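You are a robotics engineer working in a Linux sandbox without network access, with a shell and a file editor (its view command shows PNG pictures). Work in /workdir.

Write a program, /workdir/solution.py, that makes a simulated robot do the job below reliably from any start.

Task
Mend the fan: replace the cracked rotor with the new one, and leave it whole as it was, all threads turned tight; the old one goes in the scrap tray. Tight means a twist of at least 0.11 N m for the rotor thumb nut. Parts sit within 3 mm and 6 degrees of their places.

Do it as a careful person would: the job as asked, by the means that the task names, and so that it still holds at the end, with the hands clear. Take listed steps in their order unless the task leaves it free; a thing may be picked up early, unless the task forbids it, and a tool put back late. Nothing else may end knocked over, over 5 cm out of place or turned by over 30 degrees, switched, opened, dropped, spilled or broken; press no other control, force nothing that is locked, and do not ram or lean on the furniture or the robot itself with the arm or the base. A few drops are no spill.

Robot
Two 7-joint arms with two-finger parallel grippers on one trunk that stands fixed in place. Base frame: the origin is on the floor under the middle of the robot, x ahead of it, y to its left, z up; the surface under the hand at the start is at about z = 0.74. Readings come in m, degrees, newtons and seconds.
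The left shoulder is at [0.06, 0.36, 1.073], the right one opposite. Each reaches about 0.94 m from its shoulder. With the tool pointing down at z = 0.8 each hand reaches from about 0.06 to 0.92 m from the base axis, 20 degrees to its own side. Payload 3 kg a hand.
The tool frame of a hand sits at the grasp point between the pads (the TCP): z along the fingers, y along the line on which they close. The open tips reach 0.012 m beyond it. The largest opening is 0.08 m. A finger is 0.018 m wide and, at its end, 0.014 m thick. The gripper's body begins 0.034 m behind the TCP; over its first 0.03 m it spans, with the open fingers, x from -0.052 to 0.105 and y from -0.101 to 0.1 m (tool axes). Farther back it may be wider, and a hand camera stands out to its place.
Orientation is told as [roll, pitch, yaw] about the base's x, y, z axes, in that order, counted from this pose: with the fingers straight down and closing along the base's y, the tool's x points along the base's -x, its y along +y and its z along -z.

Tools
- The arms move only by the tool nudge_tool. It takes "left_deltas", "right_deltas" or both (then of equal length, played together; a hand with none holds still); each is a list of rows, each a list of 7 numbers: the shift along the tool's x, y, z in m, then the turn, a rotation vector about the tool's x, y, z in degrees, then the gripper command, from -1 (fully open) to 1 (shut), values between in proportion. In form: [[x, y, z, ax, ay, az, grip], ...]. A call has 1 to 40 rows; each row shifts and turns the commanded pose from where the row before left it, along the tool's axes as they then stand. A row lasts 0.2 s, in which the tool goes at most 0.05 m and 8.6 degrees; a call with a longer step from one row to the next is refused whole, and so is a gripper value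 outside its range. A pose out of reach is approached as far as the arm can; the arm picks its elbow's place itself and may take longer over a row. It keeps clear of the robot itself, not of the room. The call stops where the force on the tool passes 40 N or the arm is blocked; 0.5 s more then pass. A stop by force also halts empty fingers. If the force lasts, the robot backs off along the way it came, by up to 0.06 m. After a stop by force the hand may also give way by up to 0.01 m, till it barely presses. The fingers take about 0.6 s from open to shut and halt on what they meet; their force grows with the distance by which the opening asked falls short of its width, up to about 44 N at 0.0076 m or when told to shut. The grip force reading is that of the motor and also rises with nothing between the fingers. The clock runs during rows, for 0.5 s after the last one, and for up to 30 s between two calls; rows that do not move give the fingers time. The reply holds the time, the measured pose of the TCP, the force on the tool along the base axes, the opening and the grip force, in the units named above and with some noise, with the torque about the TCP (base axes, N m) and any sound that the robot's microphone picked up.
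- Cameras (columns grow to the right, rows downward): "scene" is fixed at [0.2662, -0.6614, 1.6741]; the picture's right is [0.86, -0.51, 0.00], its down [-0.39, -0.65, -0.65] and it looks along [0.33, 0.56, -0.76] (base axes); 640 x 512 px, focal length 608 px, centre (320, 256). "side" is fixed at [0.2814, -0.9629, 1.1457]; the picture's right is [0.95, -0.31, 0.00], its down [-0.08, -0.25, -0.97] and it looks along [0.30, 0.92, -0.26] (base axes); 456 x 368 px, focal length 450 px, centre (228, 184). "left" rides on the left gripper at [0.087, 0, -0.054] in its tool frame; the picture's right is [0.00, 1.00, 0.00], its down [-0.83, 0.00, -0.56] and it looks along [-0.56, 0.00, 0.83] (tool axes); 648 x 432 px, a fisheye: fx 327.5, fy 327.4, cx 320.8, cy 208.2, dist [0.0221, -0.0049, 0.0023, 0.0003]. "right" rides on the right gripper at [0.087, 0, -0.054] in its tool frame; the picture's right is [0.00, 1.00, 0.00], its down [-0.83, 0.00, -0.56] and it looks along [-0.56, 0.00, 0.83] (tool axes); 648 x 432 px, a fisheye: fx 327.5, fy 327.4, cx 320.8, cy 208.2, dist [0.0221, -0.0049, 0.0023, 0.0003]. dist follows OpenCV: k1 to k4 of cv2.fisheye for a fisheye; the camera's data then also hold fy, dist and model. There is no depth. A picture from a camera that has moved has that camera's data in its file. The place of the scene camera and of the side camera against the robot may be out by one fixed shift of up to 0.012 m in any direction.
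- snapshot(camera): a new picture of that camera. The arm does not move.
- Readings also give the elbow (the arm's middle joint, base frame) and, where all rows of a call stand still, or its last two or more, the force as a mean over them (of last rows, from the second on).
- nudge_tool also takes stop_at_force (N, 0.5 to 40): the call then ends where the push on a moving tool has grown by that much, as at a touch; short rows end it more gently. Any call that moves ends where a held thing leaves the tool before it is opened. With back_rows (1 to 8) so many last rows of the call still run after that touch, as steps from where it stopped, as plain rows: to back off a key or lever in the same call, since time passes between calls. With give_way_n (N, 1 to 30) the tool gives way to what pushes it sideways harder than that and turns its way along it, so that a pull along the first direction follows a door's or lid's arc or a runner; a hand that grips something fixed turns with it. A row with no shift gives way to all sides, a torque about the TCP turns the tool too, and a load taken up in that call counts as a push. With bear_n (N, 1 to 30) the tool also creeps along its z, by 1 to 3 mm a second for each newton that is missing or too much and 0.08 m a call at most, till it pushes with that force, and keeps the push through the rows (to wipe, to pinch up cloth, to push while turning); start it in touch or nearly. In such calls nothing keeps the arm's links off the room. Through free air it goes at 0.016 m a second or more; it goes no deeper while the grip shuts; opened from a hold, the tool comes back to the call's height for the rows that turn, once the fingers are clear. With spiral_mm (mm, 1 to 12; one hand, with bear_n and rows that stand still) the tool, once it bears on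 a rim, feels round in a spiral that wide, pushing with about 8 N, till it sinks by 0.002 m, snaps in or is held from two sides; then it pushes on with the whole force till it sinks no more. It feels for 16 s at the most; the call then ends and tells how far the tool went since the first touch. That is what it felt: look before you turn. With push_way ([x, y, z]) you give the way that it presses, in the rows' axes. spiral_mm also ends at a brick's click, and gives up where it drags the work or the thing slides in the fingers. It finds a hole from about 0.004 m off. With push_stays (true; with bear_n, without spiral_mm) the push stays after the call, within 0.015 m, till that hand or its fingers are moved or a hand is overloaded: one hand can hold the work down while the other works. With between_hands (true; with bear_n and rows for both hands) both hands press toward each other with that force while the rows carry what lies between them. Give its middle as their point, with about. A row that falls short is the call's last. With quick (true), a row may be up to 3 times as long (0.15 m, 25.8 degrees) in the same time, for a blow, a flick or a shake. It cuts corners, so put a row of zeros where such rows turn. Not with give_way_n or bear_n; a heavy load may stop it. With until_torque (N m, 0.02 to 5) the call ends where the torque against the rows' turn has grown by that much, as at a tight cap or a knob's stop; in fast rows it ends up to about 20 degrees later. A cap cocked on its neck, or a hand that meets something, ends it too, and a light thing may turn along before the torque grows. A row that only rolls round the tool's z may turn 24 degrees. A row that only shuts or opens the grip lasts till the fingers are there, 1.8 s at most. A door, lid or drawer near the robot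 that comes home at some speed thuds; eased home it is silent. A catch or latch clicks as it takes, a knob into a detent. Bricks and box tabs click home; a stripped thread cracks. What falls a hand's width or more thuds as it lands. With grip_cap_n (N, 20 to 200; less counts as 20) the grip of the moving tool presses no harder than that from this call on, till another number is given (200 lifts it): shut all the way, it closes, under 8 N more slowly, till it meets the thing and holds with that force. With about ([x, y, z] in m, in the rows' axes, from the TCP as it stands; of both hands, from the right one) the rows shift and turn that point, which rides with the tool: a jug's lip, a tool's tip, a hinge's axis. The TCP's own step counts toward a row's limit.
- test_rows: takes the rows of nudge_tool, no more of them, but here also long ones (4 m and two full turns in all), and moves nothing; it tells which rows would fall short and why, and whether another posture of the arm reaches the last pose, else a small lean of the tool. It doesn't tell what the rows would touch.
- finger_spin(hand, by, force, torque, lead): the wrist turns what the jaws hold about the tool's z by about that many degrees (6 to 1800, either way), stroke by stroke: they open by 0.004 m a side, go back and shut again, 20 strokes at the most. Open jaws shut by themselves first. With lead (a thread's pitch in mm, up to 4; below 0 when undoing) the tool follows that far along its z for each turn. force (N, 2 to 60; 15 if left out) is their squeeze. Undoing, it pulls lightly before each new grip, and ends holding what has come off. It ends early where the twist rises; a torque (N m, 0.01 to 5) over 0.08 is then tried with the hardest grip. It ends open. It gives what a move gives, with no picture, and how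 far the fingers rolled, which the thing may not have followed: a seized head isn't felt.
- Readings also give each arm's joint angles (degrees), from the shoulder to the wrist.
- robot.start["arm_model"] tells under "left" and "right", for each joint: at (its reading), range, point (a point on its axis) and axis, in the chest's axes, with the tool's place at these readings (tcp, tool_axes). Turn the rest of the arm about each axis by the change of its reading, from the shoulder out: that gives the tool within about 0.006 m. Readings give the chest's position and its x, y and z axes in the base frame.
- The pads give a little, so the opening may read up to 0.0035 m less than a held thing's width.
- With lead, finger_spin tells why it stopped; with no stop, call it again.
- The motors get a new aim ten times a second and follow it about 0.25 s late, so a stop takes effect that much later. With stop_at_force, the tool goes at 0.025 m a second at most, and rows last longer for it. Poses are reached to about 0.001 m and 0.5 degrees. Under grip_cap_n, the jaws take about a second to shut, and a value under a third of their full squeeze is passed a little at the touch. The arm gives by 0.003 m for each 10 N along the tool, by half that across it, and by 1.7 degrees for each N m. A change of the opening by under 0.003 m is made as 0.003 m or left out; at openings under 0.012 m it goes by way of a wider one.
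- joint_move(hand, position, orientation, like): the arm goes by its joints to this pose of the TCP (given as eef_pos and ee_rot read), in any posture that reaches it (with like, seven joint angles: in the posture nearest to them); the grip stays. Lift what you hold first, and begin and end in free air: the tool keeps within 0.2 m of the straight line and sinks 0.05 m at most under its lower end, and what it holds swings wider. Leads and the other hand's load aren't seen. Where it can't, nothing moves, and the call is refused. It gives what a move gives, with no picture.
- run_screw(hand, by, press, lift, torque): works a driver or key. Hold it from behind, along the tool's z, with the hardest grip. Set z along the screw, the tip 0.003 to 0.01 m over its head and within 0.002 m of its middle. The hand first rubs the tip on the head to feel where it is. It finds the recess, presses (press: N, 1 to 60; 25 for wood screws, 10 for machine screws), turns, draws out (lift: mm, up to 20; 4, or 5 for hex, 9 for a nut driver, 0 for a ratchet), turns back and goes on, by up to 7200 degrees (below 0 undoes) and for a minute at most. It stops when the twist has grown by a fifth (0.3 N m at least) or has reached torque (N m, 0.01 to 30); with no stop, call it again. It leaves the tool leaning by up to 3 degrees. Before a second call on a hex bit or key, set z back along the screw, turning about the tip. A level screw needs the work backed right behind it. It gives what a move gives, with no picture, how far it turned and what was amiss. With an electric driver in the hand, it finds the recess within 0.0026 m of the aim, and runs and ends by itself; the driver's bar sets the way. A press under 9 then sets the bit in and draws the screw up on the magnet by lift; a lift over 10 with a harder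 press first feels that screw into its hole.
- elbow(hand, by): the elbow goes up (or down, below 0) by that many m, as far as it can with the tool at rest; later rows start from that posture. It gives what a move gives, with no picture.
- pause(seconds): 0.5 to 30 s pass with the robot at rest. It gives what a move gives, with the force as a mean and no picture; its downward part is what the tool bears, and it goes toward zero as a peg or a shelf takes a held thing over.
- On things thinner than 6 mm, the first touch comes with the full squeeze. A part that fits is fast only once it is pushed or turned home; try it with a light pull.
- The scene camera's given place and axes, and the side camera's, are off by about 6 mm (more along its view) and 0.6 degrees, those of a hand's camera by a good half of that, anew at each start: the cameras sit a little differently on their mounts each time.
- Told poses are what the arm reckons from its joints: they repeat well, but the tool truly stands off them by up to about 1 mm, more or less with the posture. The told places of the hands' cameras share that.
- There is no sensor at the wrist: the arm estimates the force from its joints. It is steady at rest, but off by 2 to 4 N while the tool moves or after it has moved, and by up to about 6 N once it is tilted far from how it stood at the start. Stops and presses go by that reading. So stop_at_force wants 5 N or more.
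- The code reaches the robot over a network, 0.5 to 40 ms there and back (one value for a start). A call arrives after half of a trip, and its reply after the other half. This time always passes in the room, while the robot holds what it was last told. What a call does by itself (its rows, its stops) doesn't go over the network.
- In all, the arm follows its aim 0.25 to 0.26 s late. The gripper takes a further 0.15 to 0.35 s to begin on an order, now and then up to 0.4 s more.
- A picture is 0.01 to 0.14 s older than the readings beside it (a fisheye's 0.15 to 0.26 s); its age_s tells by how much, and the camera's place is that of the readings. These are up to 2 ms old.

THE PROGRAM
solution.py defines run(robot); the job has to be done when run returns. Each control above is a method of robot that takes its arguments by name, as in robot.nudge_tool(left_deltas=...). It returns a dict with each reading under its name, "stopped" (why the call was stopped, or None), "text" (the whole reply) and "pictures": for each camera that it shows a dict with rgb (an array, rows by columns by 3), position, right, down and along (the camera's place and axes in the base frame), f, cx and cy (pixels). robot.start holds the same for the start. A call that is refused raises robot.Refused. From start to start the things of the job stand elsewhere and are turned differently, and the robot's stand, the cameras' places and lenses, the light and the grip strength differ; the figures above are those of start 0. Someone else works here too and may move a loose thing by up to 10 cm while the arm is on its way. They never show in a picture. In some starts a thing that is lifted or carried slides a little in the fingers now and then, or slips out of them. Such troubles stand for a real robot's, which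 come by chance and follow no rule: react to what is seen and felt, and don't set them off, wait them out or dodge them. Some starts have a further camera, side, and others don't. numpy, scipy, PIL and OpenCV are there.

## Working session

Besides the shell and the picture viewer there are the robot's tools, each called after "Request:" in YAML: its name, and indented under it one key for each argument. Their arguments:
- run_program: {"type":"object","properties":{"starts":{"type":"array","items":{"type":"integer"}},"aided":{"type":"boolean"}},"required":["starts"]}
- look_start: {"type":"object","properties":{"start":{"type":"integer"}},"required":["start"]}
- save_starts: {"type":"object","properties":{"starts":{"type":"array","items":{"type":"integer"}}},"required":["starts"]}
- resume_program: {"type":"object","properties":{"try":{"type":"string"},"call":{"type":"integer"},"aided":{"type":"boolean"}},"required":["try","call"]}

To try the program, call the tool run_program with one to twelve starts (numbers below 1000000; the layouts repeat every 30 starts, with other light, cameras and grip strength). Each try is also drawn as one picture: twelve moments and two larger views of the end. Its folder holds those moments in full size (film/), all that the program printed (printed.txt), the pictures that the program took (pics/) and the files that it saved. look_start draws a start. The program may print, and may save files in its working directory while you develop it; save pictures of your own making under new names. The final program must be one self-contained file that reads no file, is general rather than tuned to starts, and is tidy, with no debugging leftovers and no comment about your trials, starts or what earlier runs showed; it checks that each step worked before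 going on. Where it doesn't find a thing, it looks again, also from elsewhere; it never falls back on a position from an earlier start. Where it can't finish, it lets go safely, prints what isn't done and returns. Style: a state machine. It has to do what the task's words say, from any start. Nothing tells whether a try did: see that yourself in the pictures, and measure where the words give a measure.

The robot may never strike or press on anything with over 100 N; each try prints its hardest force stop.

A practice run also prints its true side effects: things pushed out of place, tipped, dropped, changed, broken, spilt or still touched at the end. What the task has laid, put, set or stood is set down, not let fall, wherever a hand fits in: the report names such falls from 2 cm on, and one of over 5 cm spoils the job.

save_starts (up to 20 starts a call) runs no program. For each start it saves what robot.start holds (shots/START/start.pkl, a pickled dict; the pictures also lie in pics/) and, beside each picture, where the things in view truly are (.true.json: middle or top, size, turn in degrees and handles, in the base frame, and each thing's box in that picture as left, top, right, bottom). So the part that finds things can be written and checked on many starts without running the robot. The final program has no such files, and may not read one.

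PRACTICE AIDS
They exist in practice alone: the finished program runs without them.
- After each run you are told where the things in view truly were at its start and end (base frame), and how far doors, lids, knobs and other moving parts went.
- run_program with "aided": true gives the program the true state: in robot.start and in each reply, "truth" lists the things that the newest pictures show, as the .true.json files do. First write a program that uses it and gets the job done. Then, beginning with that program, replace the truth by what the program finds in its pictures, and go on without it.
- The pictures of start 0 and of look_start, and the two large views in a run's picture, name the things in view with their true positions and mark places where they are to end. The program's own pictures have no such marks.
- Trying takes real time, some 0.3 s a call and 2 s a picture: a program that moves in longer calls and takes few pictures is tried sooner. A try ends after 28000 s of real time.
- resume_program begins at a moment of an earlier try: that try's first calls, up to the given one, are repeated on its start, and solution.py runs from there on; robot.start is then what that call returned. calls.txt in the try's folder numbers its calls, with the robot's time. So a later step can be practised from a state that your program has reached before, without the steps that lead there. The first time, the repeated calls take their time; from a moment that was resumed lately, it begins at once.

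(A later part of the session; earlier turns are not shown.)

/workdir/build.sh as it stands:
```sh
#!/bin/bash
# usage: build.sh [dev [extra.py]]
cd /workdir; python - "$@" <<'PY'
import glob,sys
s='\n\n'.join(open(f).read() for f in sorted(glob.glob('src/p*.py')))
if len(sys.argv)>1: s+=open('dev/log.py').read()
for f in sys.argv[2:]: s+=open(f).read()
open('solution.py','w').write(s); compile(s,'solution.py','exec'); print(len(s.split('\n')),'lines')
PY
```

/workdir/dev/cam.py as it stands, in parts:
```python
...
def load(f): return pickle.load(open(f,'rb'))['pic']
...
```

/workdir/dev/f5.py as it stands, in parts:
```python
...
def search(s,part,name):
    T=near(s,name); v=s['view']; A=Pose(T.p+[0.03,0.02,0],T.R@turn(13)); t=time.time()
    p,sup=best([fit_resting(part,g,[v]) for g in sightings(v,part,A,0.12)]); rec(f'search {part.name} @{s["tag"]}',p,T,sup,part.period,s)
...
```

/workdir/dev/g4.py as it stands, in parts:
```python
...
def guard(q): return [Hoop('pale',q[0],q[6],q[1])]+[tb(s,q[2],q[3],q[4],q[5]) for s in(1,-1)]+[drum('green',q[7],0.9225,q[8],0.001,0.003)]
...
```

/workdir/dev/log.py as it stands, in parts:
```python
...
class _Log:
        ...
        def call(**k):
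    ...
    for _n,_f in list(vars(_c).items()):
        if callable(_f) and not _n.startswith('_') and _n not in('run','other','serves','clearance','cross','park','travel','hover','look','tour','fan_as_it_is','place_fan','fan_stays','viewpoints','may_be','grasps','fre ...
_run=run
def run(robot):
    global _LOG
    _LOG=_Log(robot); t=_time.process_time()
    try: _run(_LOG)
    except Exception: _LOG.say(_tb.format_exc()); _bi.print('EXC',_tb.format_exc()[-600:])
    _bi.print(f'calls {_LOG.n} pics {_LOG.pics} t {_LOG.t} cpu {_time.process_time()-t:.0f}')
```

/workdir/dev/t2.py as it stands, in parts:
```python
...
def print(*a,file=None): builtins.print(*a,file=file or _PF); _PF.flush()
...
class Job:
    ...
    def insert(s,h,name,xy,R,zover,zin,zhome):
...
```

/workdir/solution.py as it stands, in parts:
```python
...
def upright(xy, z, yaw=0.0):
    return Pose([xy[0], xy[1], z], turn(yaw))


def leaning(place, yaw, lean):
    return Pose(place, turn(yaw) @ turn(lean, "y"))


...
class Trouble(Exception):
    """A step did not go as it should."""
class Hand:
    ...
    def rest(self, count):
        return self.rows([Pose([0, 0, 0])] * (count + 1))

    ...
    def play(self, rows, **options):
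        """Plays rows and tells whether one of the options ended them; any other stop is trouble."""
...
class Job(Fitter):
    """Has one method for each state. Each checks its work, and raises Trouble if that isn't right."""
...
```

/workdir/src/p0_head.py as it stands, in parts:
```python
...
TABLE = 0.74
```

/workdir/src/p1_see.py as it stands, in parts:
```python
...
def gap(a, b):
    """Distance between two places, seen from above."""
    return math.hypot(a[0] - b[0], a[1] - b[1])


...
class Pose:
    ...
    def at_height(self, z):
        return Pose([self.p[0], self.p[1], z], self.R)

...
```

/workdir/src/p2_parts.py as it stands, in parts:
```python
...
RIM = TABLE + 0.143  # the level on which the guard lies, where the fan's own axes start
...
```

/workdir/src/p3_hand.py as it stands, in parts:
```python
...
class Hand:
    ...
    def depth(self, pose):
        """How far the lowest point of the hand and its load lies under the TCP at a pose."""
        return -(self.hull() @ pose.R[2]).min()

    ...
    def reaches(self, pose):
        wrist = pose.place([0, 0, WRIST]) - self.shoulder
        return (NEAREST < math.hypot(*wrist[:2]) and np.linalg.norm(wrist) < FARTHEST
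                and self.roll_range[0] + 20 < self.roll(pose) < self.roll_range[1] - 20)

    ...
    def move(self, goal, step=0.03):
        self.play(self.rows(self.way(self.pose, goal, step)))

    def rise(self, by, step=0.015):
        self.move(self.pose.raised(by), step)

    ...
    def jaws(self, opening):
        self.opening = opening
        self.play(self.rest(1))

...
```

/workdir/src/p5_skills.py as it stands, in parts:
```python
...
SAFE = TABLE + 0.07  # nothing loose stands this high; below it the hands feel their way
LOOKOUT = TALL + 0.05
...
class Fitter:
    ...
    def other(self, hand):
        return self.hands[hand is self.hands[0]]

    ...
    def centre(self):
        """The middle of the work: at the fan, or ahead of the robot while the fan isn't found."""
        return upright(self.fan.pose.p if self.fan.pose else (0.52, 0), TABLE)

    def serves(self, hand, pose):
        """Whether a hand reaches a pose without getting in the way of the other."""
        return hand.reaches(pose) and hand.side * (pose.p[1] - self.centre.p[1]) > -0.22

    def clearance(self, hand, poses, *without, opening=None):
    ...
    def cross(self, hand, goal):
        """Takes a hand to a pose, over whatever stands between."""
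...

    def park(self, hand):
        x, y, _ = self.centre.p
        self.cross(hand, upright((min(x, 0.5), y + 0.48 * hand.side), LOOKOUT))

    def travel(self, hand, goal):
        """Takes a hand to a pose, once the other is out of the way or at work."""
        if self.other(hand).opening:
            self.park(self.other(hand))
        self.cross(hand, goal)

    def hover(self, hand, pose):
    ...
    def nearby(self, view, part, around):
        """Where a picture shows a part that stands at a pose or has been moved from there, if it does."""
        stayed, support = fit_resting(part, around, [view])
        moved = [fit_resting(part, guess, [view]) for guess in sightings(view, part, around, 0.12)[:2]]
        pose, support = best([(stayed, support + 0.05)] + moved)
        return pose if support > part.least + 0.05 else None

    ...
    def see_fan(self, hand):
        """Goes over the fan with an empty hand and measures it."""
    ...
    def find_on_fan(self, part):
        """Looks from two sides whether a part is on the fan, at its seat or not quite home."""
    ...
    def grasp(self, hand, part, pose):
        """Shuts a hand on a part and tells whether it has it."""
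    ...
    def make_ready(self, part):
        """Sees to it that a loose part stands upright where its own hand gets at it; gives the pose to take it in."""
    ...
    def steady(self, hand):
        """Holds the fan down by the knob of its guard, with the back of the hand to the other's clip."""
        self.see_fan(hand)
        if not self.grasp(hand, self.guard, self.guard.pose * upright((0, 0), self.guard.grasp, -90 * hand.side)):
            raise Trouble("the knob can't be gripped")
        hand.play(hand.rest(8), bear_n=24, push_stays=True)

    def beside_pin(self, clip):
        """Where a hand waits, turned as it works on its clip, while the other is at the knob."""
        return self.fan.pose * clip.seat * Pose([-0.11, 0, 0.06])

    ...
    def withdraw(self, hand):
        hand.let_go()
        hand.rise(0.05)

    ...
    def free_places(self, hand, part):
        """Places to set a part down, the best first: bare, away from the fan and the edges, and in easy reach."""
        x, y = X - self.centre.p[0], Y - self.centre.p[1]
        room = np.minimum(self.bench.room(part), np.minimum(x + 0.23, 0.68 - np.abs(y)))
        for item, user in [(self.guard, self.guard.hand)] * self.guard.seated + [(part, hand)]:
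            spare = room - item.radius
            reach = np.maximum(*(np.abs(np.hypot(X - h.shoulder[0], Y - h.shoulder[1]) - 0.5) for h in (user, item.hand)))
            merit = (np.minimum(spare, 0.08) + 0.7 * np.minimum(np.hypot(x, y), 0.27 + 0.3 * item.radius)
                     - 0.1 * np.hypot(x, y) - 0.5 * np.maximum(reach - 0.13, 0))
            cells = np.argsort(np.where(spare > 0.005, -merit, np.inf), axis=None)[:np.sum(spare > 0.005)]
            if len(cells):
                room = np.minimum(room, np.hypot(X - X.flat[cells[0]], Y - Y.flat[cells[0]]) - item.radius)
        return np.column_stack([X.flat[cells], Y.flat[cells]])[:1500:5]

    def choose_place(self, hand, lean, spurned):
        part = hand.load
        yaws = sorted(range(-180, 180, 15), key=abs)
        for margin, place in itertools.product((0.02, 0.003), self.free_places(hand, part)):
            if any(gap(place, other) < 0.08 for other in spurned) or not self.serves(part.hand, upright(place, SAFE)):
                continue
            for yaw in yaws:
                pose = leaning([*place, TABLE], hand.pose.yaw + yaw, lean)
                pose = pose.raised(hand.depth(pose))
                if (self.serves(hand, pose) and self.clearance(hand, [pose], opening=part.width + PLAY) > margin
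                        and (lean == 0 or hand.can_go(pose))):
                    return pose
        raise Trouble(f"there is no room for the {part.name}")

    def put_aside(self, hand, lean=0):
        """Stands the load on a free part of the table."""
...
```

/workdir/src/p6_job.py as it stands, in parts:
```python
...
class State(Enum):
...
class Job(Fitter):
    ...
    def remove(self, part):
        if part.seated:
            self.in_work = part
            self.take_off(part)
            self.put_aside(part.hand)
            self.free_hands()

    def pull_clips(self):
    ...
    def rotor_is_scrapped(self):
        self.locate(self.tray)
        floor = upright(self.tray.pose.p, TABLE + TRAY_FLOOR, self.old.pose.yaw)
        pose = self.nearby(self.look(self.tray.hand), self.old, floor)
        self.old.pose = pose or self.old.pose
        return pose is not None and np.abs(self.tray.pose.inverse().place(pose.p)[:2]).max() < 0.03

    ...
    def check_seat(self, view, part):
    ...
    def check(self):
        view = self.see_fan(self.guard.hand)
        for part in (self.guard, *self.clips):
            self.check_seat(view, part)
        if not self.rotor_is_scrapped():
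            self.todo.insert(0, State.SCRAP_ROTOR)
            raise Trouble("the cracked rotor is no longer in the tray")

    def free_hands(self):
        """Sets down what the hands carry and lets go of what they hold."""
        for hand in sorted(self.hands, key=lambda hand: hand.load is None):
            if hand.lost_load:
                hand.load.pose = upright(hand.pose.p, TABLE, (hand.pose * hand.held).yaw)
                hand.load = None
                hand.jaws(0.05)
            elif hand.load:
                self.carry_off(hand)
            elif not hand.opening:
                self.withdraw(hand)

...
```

```bash
cd /workdir && for r in runs/017* runs/018*; do echo $r $(stat -c %y $r/solution.py | cut -c12-19) $(stat -c %y $r/log.txt | cut -c12-19); done
python - <<'E'
import re
p='/workdir/src/p5_skills.py'; s=open(p).read()
s=s.replace('''        """Holds the fan down by the knob of its guard, with the back of the hand to the other's clip."""
        self.see_fan(hand)
        if not self.grasp(hand, self.guard, self.guard.pose * upright((0, 0), self.guard.grasp, -90 * hand.side)):
            raise Trouble("the knob can't be gripped")
        hand.play(hand.rest(8), bear_n=24, push_stays=True)
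''','''        """Holds the fan down by the knob of its guard, leaning away to leave room for the other arm."""
        self.see_fan(hand)
        pose = self.guard.pose * leaning([0, 0, self.guard.grasp + 0.0015], -90 * hand.side, -14)
        if not self.grasp(hand, self.guard, pose):
            raise Trouble("the knob can't be gripped")
        hand.play(hand.rest(8), bear_n=24, push_way=(-hand.TOOL @ hand.pose.R[2]).tolist(), push_stays=True)
''')
open(p,'w').write(s)
E
cat > dev/x_stop.py <<'E'

def _stop(self):
    raise SystemError('stop')
Job.lift_guard=_stop
E
./build.sh dev dev/x_stop.py
```

```text
runs/017_start10 13:14:33 13:30:37
runs/017_start13 13:14:33 13:30:42
runs/017_start2 13:14:47 13:30:23
runs/017_start23 13:14:32 13:30:47
runs/017_start29 13:14:30 13:29:34
runs/017_start7 13:14:46 13:30:55
runs/018_start17 13:49:56 14:07:20
runs/018_start4 13:49:56 13:51:33
runs/018_start9 13:49:55 13:51:31
1502 lines
```

Request:
run_program:
  starts: [17,29]
  aided: true

```text
start 17: the program ran to its end; ended at 168 s after 128 calls; force stops 0; side effects: tfan guard is still touched; tfan clip1 is still touched; picture: runs/022_start17/film.png
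truly, at the start (base frame, m): new rotor middle [0.498, 0.309, 0.757], turned 79.0 degrees; fan guard middle [0.46, 0.0, 0.912], turned -90.0 degrees; rotor thumb nut middle [0.46, 0.0, 0.904], turned -90.0 degrees; guard clip middle [0.46, 0.118, 0.897], turned -90.0 degrees; guard clip middle [0.46, -0.118, 0.897], turned -90.0 degrees; cracked rotor middle [0.46, -0.006, 0.877], turned -90.0 degrees; tfan scrap top [0.444, -0.275, 0.744], turned -84.0 degrees; leaflet middle [0.747, -0.39, 0.873], turned -83.0 degrees; table fan middle [0.46, 0.0, 0.823], turned -90.0 degrees; scrap tray middle [0.444, -0.275, 0.751], turned -84.0 degrees
truly, at the end (base frame, m): new rotor middle [0.498, 0.309, 0.757], turned 79.0 degrees; fan guard middle [0.454, 0.48, 1.033], turned 0.0 degrees; rotor thumb nut middle [0.461, -0.001, 0.904], turned -90.0 degrees; guard clip middle [0.335, 0.479, 1.043], turned 2.0 degrees; guard clip middle [0.461, -0.482, 1.055], turned 180.0 degrees; cracked rotor middle [0.461, -0.007, 0.877], turned -90.0 degrees; tfan scrap top [0.444, -0.275, 0.744], turned -84.0 degrees; leaflet middle [0.747, -0.39, 0.873], turned -83.0 degrees; scrap tray middle [0.444, -0.275, 0.751], turned -84.0 degrees
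Trouble trying to pull the clips off: the right hand fell short.
Trouble trying to put things in order: the right hand fell short.
Trouble trying to put things in order: the right hand fell short.
Trouble trying to put things in order: the right hand fell short.
Trouble trying to put things in order: the right hand fell short.
Trouble trying to take the hands away: the right hand fell short.
Not done: pull the clips off; lift the guard off; undo the thumb nut; lay the cracked rotor in the scrap tray; put the new rotor on; screw the thumb nut on; tighten the thumb nut; put the guard on; push the clips on; check the work.
calls 128 pics 22 t 167.6 cpu 10

start 29: the program ran to its end; ended at 183 s after 135 calls; force stops 0; side effects: none; picture: runs/022_start29/film.png
truly, at the start (base frame, m): new rotor middle [0.853, 0.271, 0.757], turned -3.0 degrees; fan guard middle [0.66, 0.0, 0.912], turned -90.0 degrees; rotor thumb nut middle [0.66, 0.0, 0.904], turned -90.0 degrees; guard clip middle [0.66, 0.118, 0.897], turned -90.0 degrees; guard clip middle [0.66, -0.118, 0.897], turned -90.0 degrees; cracked rotor middle [0.66, -0.006, 0.877], turned -90.0 degrees; tfan scrap top [0.654, -0.298, 0.744], turned -95.0 degrees; scrap tray middle [0.654, -0.298, 0.751], turned -95.0 degrees
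truly, at the end (base frame, m): new rotor middle [0.853, 0.271, 0.757], turned -3.0 degrees; fan guard middle [0.661, 0.0, 0.912], turned -90.0 degrees; rotor thumb nut middle [0.661, 0.0, 0.904], turned -90.0 degrees; guard clip middle [0.53, 0.24, 0.75], turned -165.0 degrees; guard clip middle [0.661, -0.499, 0.75], turned -89.0 degrees; cracked rotor middle [0.661, -0.006, 0.877], turned -90.0 degrees; tfan scrap top [0.654, -0.298, 0.744], turned -95.0 degrees; table fan middle [0.661, 0.0, 0.823], turned -90.0 degrees; leaflet middle [0.931, -0.205, 0.873], turned -87.0 degrees; scrap tray middle [0.654, -0.298, 0.751], turned -95.0 degrees
EXC Traceback (most recent call last):
  File "solution.py", line 1495, in run
    try: _run(_LOG)
         ~~~~^^^^^^
  File "solution.py", line 1412, in run
    Job(robot).run()
    ~~~~~~~~~~~~~~^^
  File "solution.py", line 1204, in run
    getattr(self, state.name.lower())()
    ~~~~~~~~~~~~~~~~~~~~~~~~~~~~~~~~~^^
  File "solution.py", line 1500, in _stop
    raise SystemError('stop')
SystemError: stop

calls 135 pics 31 t 182.8 cpu 9
```

```bash
cd /workdir && awk '/^#pull_clips/,0' runs/022_start17/log.txt | cut -c1-210 | head -120
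```

```text
#pull_clips [call 63 t 81.4]
# remove right clip [call 63 t 81.4]
#  take_off right clip [call 63 t 81.4]
#   steady left [call 63 t 81.4]
#    see_fan left [call 63 t 81.4]
> 64 nudge right=(1, [0.0014, 0.0029, -0.0006, 0.0998, -0.2001, 0.0998], -1.0) 
>   t 82.4 r [0.4604, -0.4807, 1.0602] [-0.1, -0.3, -0.4] F [0.8, 0.5, -1.2] Mz -0.15 w 0.08 j7 -16.1
> 65 nudge left_=(16, [0.0024, -0.0008, 0.0006, 0.1997, 0.2096, -120.0859], -1.0) 
>   t 86.3 l [0.4603, -0.0009, 0.9886] [0.0, 0.0, 0.2] F [1.7, 1.1, -1.0] Mz 0.08 w 0.08 j7 45.2
> 66 nudge left_=(2, [0.0, 0.0, 0.0, 0.0, 0.0, 0.0], -1.0) 
>   t 87.2 l [0.4603, -0.0009, 0.9886] [0.0, 0.0, 0.2] F [1.7, 1.2, -1.0] Mz 0.07 w 0.08 j7 45.2
> 67 snaps camer=left pic16
#     nearby fan ->  (0.4603 -0.0012 0.8830 y0.2 t0.0) err 0.3 -1.2 0.0 y0.2 sup 0.50 pic16
#    see_fan -> view  sup 0.50 pic16
#    grasp left guard (0.4603 -0.0012 0.9435 y-89.8 t14.0) [call 67 t 87.2]
#     straddle left guard (0.4603 -0.0012 0.9435 y-89.8 t14.0) [call 67 t 87.2]
> 68 nudge left_=(13, [-0.0002, -0.0002, 0.0001, 10.939, -13.983, 89.0912], -0.6) 
>   t 91.0 l [0.4599, 0.0002, 0.9883] [0.0, -13.8, -89.8] F [-0.2, 1.3, 0.6] Mz 0.1 w 0.064 j7 -61.7
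> 69 nudge left_=(2, [0.0, 0.0, 0.0, 0.0, 0.0, 0.0], -0.6) 
>   t 92.0 l [0.4599, -0.0004, 0.9887] [0.0, -13.8, -89.7] F [-0.5, 1.0, 0.5] Mz 0.13 w 0.064 j7 -61.5
> 70 snaps camer=left pic17
#      confirm guard -> True (0.4602 -0.0011 0.8830 y-0.1 t0.0) err 0.2 -1.1 0.0 y-0.1 sup 0.68 pic17
> 71 nudge left_=(12, [0.0102, 0.0003, 0.044, 0.1066, -0.2, 0.4307], -0.6) stop_=6 
>   t 95.0 l [0.4603, -0.0008, 0.9428] [-0.1, -14.1, -90.1] F [-0.5, 0.6, -2.0] Mz 0.32 w 0.064 j7 -60.5
> 72 nudge left_=(2, [0.0, 0.0, 0.0, 0.0, 0.0, 0.0], -0.6) 
>   t 95.9 l [0.4603, -0.0007, 0.943] [-0.1, -14.1, -90.1] F [-0.4, 0.6, -2.0] Mz 0.32 w 0.064 j7 -60.5
> 73 snaps camer=left pic18
#      confirm guard -> True (0.4602 -0.0020 0.8830 y-0.1 t0.0) err 0.2 -2.0 0.0 y-0.1 sup 0.34 pic18
> 74 nudge left_=(1, [-0.0013, -0.0001, 0.0003, -0.1115, 0.1, -0.0461], -0.6) 
>   t 96.7 l [0.4597, -0.0028, 0.9427] [-0.1, -14.1, -90.1] F [-0.4, 0.5, -1.7] Mz 0.2 w 0.064 j7 -60.2
> 75 nudge left_=(1, [0.0007, 0.0005, -0.0005, -0.1115, 0.1, -0.0461], -0.6) 
>   t 97.4 l [0.4599, -0.0015, 0.9429] [-0.1, -14.1, -90.0] F [-0.6, 0.6, -1.9] Mz 0.21 w 0.064 j7 -60.4
> 76 nudge left_=(1, [-0.0006, 0.0003, 0.0, -0.0872, 0.1, 0.0509], -0.6) 
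>   t 98.1 l [0.4602, -0.0022, 0.9428] [0.4, -13.8, -90.2] F [-1.0, 2.2, -1.8] Mz 0.05 w 0.064 j7 -59.6
#     straddle -> True  sup 0.68 pic18
> 77 nudge left_=(1, [0.0, 0.0, 0.0, 0.0, 0.0, 0.0], 1.0) 
>   t 99.9 l [0.4602, -0.0023, 0.9432] [0.3, -13.9, -90.1] F [-1.4, 1.8, -1.9] Mz 0.05 w 0.0424 j7 -59.6
> 78 nudge left_=(2, [0.0, 0.0, 0.0, 0.0, 0.0, 0.0], 1.0) 
>   t 100.9 l [0.4602, -0.0023, 0.9432] [0.3, -13.9, -90.1] F [-1.5, 1.8, -1.8] Mz 0.08 w 0.0424 j7 -59.6
> 79 snaps camer=left pic19
#     confirm guard -> True (0.4603 -0.0026 0.8830 y-0.2 t0.0) err 0.3 -2.6 0.0 y-0.2 sup 0.35 pic19
#    grasp -> True  sup 0.68 pic19
> 80 nudge left_=(8, [0.0, 0.0, 0.0, 0.0, 0.0, 0.0], 1.0) bear_=24 push_=[0.24022804247726373, -0.005082636388106243, 0.9707031752368425] push_=True 
>   t 103.0 l [0.4604, -0.0024, 0.9432] [0.4, -13.9, -90.1] F [-8.4, 6.4, 23.7] Mz 0.1 w 0.0424 j7 -59.5
> 81 nudge right=(12, [-0.1492, 0.1698, 0.1139, -0.4162, 0.3203, -90.6182], -1.0) 
>   t 106.2 r [0.4603, -0.2291, 0.9469] [0.1, -0.1, 90.5] F [0.2, -1.4, -0.3] Mz -0.15 w 0.08 j7 -73.8
#   grasp right right clip (0.4607 -0.1192 0.9030 y90.2 t0.0) [call 81 t 106.2]
#    straddle right right clip (0.4607 -0.1192 0.9030 y90.2 t0.0) [call 81 t 106.2]
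> 82 nudge right=(1, [-0.0, 0.0, -0.02, 0.0, 0.0, 0.0], 0.03) 
>   t 107.4 r [0.4597, -0.2292, 0.9673] [0.0, -0.1, 90.5] F [0.4, 0.0, -1.5] Mz -0.27 w 0.0388 j7 -74.0
> 83 nudge right=(4, [-0.11, -0.0018, 0.0005, 0.0002, 0.1, 0.2813], 0.03) 
>   t 108.7 r [0.4603, -0.1188, 0.9657] [0.1, 0.2, 90.4] F [-0.4, -2.0, 0.0] Mz -0.12 w 0.0388 j7 -60.4
> 84 nudge right=(1, [0.0004, -0.0005, 0.0177, 0.0997, -0.2002, 0.1812], 0.03) 
>   t 109.5 r [0.461, -0.1197, 0.949] [-0.1, 0.1, 89.9] F [-1.1, -0.8, 2.2] Mz -0.13 w 0.0388 j7 -59.7
> 85 nudge right=(2, [0.0, 0.0, 0.0, 0.0, 0.0, 0.0], 0.03) 
>   t 110.4 r [0.4608, -0.1198, 0.9489] [0.0, 0.1, 89.9] F [-1.0, -0.8, 2.1] Mz -0.13 w 0.0388 j7 -59.7
> 86 snaps camer=right pic20
#     confirm right clip -> True (0.4610 -0.1188 0.8870 y90.2 t0.0) err 1.0 -0.8 0.0 sup 1.00 pic20
> 87 nudge right=(12, [-0.0011, -0.0002, 0.0459, 0.0003, -0.1, -0.3187], 0.03) stop_=6 
>   t 113.4 r [0.4613, -0.1184, 0.903] [-0.1, -0.2, 90.3] F [-0.6, 0.2, 0.1] Mz -0.08 w 0.0388 j7 -58.5
> 88 nudge right=(2, [0.0, 0.0, 0.0, 0.0, 0.0, 0.0], 0.03) 
>   t 114.3 r [0.4613, -0.1184, 0.9032] [-0.1, -0.2, 90.3] F [-0.7, 0.2, 0.0] Mz -0.08 w 0.0388 j7 -58.5
> 89 snaps camer=right pic21
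#     confirm right clip -> True (0.4611 -0.1188 0.8870 y90.2 t0.0) err 1.1 -0.8 0.0 sup 0.88 pic21
#    straddle -> True  sup 1.00 pic21
> 90 nudge right=(1, [0.0, 0.0, 0.0, 0.0, 0.0, 0.0], 1.0) 
>   t 115.5 r [0.4611, -0.1187, 0.9023] [0.0, -0.2, 90.3] F [-2.2, 0.1, 0.7] Mz -0.08 w 0.0172 j7 -58.6
> 91 nudge right=(2, [0.0, 0.0, 0.0, 0.0, 0.0, 0.0], 1.0) 
>   t 116.4 r [0.4612, -0.1187, 0.9023] [-0.1, -0.2, 90.3] F [-2.3, 0.0, 0.8] Mz -0.06 w 0.0172 j7 -58.6
> 92 snaps camer=right pic22
#    confirm right clip -> True (0.4618 -0.1194 0.8870 y90.2 t0.0) err 0.8 -1.4 0.0 sup 0.63 pic22
#   grasp -> True  sup 1.00 pic22
> 93 nudge right=(7, [-0.0001, -0.0, -0.027, 0.0, 0.0, 0.0], 1.0) 
>   t 118.4 r [0.4621, -0.1182, 0.9307] [-0.1, -0.2, 90.3] F [-0.4, 0.5, -3.6] Mz -0.25 w 0.0172 j7 -59.6
! 93 heard: pop
> 94 nudge right=(4, [0.111, 0.0015, -0.0165, -0.0999, 0.2001, 0.0812], 1.0) 
>   t 120.5 r [0.4613, -0.2288, 0.9457] [0.3, -0.2, 90.3] F [-2.5, 0.8, 1.0] Mz -0.12 w 0.0172 j7 -73.9
#  put_aside right [call 94 t 120.5]
#   choose_place -> (0.3200 0.2000 0.7553 y120.3 t0.0)   pic22
> 95 nudge right=(1, [-0.0001, 0.0001, -0.0197, 0.0, 0.0, 0.0], 1.0) 
>   t 121.3 r [0.4612, -0.2289, 0.9657] [0.3, -0.2, 90.3] F [0.3, 0.5, -2.1] Mz -0.09 w 0.0172 j7 -74.1
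> 96 nudge right=(16, [-0.4454, 0.03, 0.0014, 0.2476, 0.2785, -30.0003], 1.0) 
>   t 124.1 r [0.408, -0.0645, 0.9654] [0.1, -1.5, 98.9] F [9.2, -19.7, 1.0] Mz -1.44 w 0.0172 j7 -58.2
! 96 right hand out of reach, approached as far as the arm can: row 7 (row 7: the arm would meet the other arm; short by 0.019 m and 1.0 degrees)
#  put_aside TROUBLE the right hand fell short 
# remove TROUBLE the right hand fell short 
#pull_clips TROUBLE the right hand fell short 
#recover [call 96 t 124.1]
> 97 pause secon=0.5 
> 98 pause secon=0.5 
# free_hands [call 98 t 126.2]
#  carry_off right [call 98 t 126.2]
> 99 nudge right=(1, [0.0, 0.0, 0.0, 0.0, 0.0, 0.0], 1.0) 
>   t 126.9 r [0.4081, -0.0645, 0.9655] [0.1, -1.4, 99.0] F [6.2, -23.0, 1.9] Mz -1.56 w 0.0172 j7 -58.4
> 100 nudge right=(6, [0.169, -0.0375, 0.016, 0.2073, 1.3923, 8.7817], 1.0) 
>   t 128.6 r [0.4671, -0.2209, 0.9509] [0.0, 1.3, 93.7] F [-0.7, 1.5, -0.4] Mz -0.17 w 0.0172 j7 -68.4
#   put_aside right [call 100 t 128.6]
#    choose_place -> (0.3200 0.2000 0.7553 y123.7 t0.0)   pic22
> 101 nudge right=(1, [0.0003, 0.0, -0.0145, 0.0, 0.0, 0.0], 1.0) 
>   t 129.4 r [0.4678, -0.2208, 0.9654] [-0.1, 1.4, 93.3] F [1.1, 0.3, 0.2] Mz -0.24 w 0.0172 j7 -67.5
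> 102 nudge right=(15, [-0.4405, 0.0143, -0.0058, 0.2714, -1.4264, -30.3957], 1.0) 
>   t 131.3 r [0.4145, -0.0694, 0.9656] [-0.4, 0.0, 102.4] F [4.9, -14.1, 3.0] Mz -1.11 w 0.0172 j7 -61.2
! 102 right hand out of reach, approached as far as the arm can: row 6 (row 6: the arm would meet the other arm; short by 0.015 m and 1.0 degrees)
#   put_aside TROUBLE the right hand fell short 
#  carry_off TROUBLE the right hand fell short 
# free_hands TROUBLE the right hand fell short 
#recover TROUBLE the right hand fell short 
#recover [call 102 t 131.3]
> 103 pause secon=0.5 
> 104 pause secon=0.5 
# free_hands [call 104 t 133.4]
#  carry_off right [call 104 t 133.4]
> 105 nudge right=(1, [0.0, 0.0, 0.0, 0.0, 0.0, 0.0], 1.0) 
>   t 134.1 r [0.4146, -0.0694, 0.9656] [-0.4, 0.0, 102.4] F [5.0, -14.1, 3.2] Mz -1.11 w 0.0172 j7 -61.2
> 106 nudge right=(6, [0.1641, -0.0257, 0.0187, -0.4, 0.0425, 12.1812], 1.0) 
>   t 135.8 r [0.4653, -0.2243, 0.9499] [0.0, 0.8, 92.4] F [0.2, 1.2, 1.2] Mz -0.04 w 0.0172 j7 -67.5
#   put_aside right [call 106 t 135.8]
#    choose_place -> (0.3200 0.2000 0.7553 y122.4 t0.0)   pic22
> 107 nudge right=(1, [0.0002, 0.0, -0.0155, 0.0, 0.0, 0.0], 1.0) 
>   t 136.6 r [0.4655, -0.2246, 0.9646] [0.0, 0.9, 92.4] F [1.2, 0.2, -2.0] Mz -0.1 w 0.0172 j7 -66.9
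```

```bash
cd /workdir && python - <<'E'
p='/workdir/src/p5_skills.py'; s=open(p).read()
def rep(a,b):
    global s
    assert s.count(a)==1,(s.count(a),a); s=s.replace(a,b)
rep('''        """Whether a hand reaches a pose without getting in the way of the other."""
        return hand.reaches(pose) and hand.side * (pose.p[1] - self.centre.p[1]) > -0.22
''','''        """Whether a hand reaches a pose without getting in the way of the other, be that parked or at work."""
        least = -0.22 if self.other(hand).opening else 0.2
        return hand.reaches(pose) and hand.side * (pose.p[1] - self.centre.p[1]) > least
''')
rep('''            reach = np.maximum(*(np.abs(np.hypot(X - h.shoulder[0], Y - h.shoulder[1]) - 0.5) for h in (user, item.hand)))
            merit = (np.minimum(spare, 0.08) + 0.7 * np.minimum(np.hypot(x, y), 0.27 + 0.3 * item.radius)
                     - 0.1 * np.hypot(x, y) - 0.5 * np.maximum(reach - 0.13, 0))
''','''            merit = np.minimum(spare, 0.08) + np.minimum(0.7 * np.hypot(x, y), 0.19 + 0.2 * item.radius)
            merit -= 0.1 * np.hypot(x, y)
            for arm in {user, item.hand}:
                strain = np.abs(np.hypot(X - arm.shoulder[0], Y - arm.shoulder[1]) - 0.5) - 0.13
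                merit -= 0.5 * (np.maximum(strain, 0) + np.maximum(0.2 - arm.side * y, 0))
''')
rep('''            if any(gap(place, other) < 0.08 for other in spurned) or not self.serves(part.hand, upright(place, SAFE)):
                continue
''','''            if any(gap(place, other) < 0.08 for other in spurned):
                continue
''')
open(p,'w').write(s)
p='/workdir/src/p6_job.py'; s=open(p).read()
a=s.index('    def free_hands(self):'); b=s.index('def run(robot):')
s=s[:a]+'''    def back_off(self, hand):
        """Takes a load straight up off the fan, and a clip out beside it."""
        if hand.lost_load:
            hand.load.pose = upright(hand.pose.p, TABLE, (hand.pose * hand.held).yaw)
            hand.load = None
            hand.jaws(0.05)
        elif hand.load and gap(hand.pose.p, self.fan.pose.p) < self.fan.radius:
            hand.move(hand.pose.at_height(max(hand.pose.p[2], RIM + 0.045 + hand.depth(hand.pose))), 0.004)
            if hand.load in self.clips:
                hand.move(self.beside_pin(hand.load))

    def let_go_of_fan(self, hand):
        if not hand.load and not hand.opening:
            self.withdraw(hand)

    def unload(self, hand):
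        if hand.lost_load:
            self.back_off(hand)
        elif hand.load:
            self.put_aside(hand)

    def ways_to_free_hands(self):
        return [partial(step, hand) for step in (self.back_off, self.let_go_of_fan, self.unload) for hand in self.hands]

    def recover(self):
        """Empties the hands and finds out where the part that was in work has got to."""
        self.hands[0].call("pause", seconds=0.5)
        part = self.in_work
        near_fan = part and gap(part.hand.pose.p, self.fan.pose.p) < self.fan.radius + 0.03
        for step in self.ways_to_free_hands():
            step()
        for hand in self.hands:
            if hand.pose.p[2] < RIM + 0.07:
                hand.rise(0.05)
        if part and not ((part.seated or near_fan) and self.find_on_fan(part)):
            self.make_ready(part)

    def finish(self):
        for step in self.ways_to_free_hands() + [partial(self.park, hand) for hand in self.hands]:
            try:
                step()
            except Trouble as trouble:
                print(f"Trouble trying to {State.FINISH.value}: {trouble}.")
        if self.todo:
            print("Not done: " + "; ".join(state.value for state in self.todo) + ".")
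        else:
            print("The fan is mended.")


'''+s[b:]
rep('''            self.put_aside(part.hand)
            self.free_hands()
''','''            self.put_aside(part.hand)
            self.let_go_of_fan(self.other(part.hand))
''')
rep('''        for part in (self.guard, *self.clips):
            self.check_seat(view, part)
        if not self.rotor_is_scrapped():
            self.todo.insert(0, State.SCRAP_ROTOR)
            raise Trouble("the cracked rotor is no longer in the tray")
''','''        self.check_seat(view, self.guard)
        for clip in self.clips:
            try:
                self.check_seat(view, clip)
            except Trouble:
                self.in_work = clip
                self.snapped.remove(clip)
                self.todo.insert(0, State.FIT_CLIPS)
                raise
        if not self.rotor_is_scrapped():
            self.todo.insert(0, State.SCRAP_ROTOR)
            raise Trouble("the cracked rotor is no longer in the tray")
''')
open(p,'w').write(s)
p='/workdir/dev/log.py'; s=open(p).read()
rep("'over_seat','beside_pin','take')","'over_seat','beside_pin','take','ways_to_free_hands','let_go_of_fan','unload','back_off')")
open(p,'w').write(s)
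E
grep -n "pause" runs/022_start17/log.jsonl | head -1 | cut -c1-700; ./build.sh dev
```

```text
98:{"stopped": null, "time_s": 125.2, "left_eef_pos": [0.4616, -0.0014, 0.942], "left_ee_rot": [0.9, -16.1, -90.1], "left_wrist_force": [-10.0, 13.6, 25.2], "left_mean force": [-9.99, 13.51, 25.06], "left_still pressing with": 24, "left_moment": [-1.58, -0.07, -0.03], "left_gripper_width": 0.0424, "left_finger_force": 42.1, "left_joint angles": [2.4, 7.3, 38.1, 136.0, 15.6, 28.0, -63.2], "left_elbow": [0.1619, 0.305, 1.3781], "right_eef_pos": [0.4081, -0.0645, 0.9655], "right_ee_rot": [0.1, -1.4, 99.0], "right_wrist_force": [6.1, -23.3, 1.9], "right_mean force": [6.56, -22.84, 1.89], "right_moment": [1.14, 0.08, -1.56], "right_gripper_width": 0.0172, "right_finger_force": 41.7, "right_joint 
1514 lines
```

```bash
cd /workdir && python - <<'E'
p='/workdir/src/p5_skills.py'; s=open(p).read()
def rep(a,b):
    global s
    assert s.count(a)==1,(s.count(a),a); s=s.replace(a,b)
rep('''    def park(self, hand):
        x, y, _ = self.centre.p
        self.cross(hand, upright((min(x, 0.5), y + 0.48 * hand.side), LOOKOUT))

    def travel(self, hand, goal):
        """Takes a hand to a pose, once the other is out of the way or at work."""
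        if self.other(hand).opening:
            self.park(self.other(hand))
        self.cross(hand, goal)
''','''    def park(self, hand):
        """Takes a hand out of the way, unless it holds something."""
        x, y, _ = self.centre.p
        if hand.opening:
            self.cross(hand, upright((min(x, 0.5), y + 0.48 * hand.side), LOOKOUT))

    def travel(self, hand, goal):
        self.park(self.other(hand))
        self.cross(hand, goal)
''')
open(p,'w').write(s)
E
cat > dev/sum.py <<'E'
"""usage: sum.py runs...  -> short summary of dev logs"""
import sys,re
for run in sys.argv[1:]:
    L=open(run+'/log.txt').read().split('\n'); out=[]; last=''
    for l in L:
        if 'TROUBLE' in l:
            m=l.split('TROUBLE')[1].split(' sup')[0].strip()
            if m!=last: out.append(l.lstrip('# ')[:130])
            last=m
        elif l.startswith('>'): last=''
        elif l.startswith('!') and re.search(r'leant|thud|crack|left the tool|blocked|its limit|passed',l): out.append(l[:130])
        elif re.search(r'(confirm|examine|grasp|aim|set_down|straddle).*-> False|nearby.*-> None',l): out.append(l.lstrip('# ')[:110])
        elif l.startswith(('Traceback','  File','Key','Type','Value','Attr','Index')): out.append(l[:150])
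    print('==',run,open(run+'/printed.txt').read().strip().split('\n')[-2:]); print('\n'.join('   '+o for o in out[:25]))
E
./build.sh dev
```

```text
1514 lines
```

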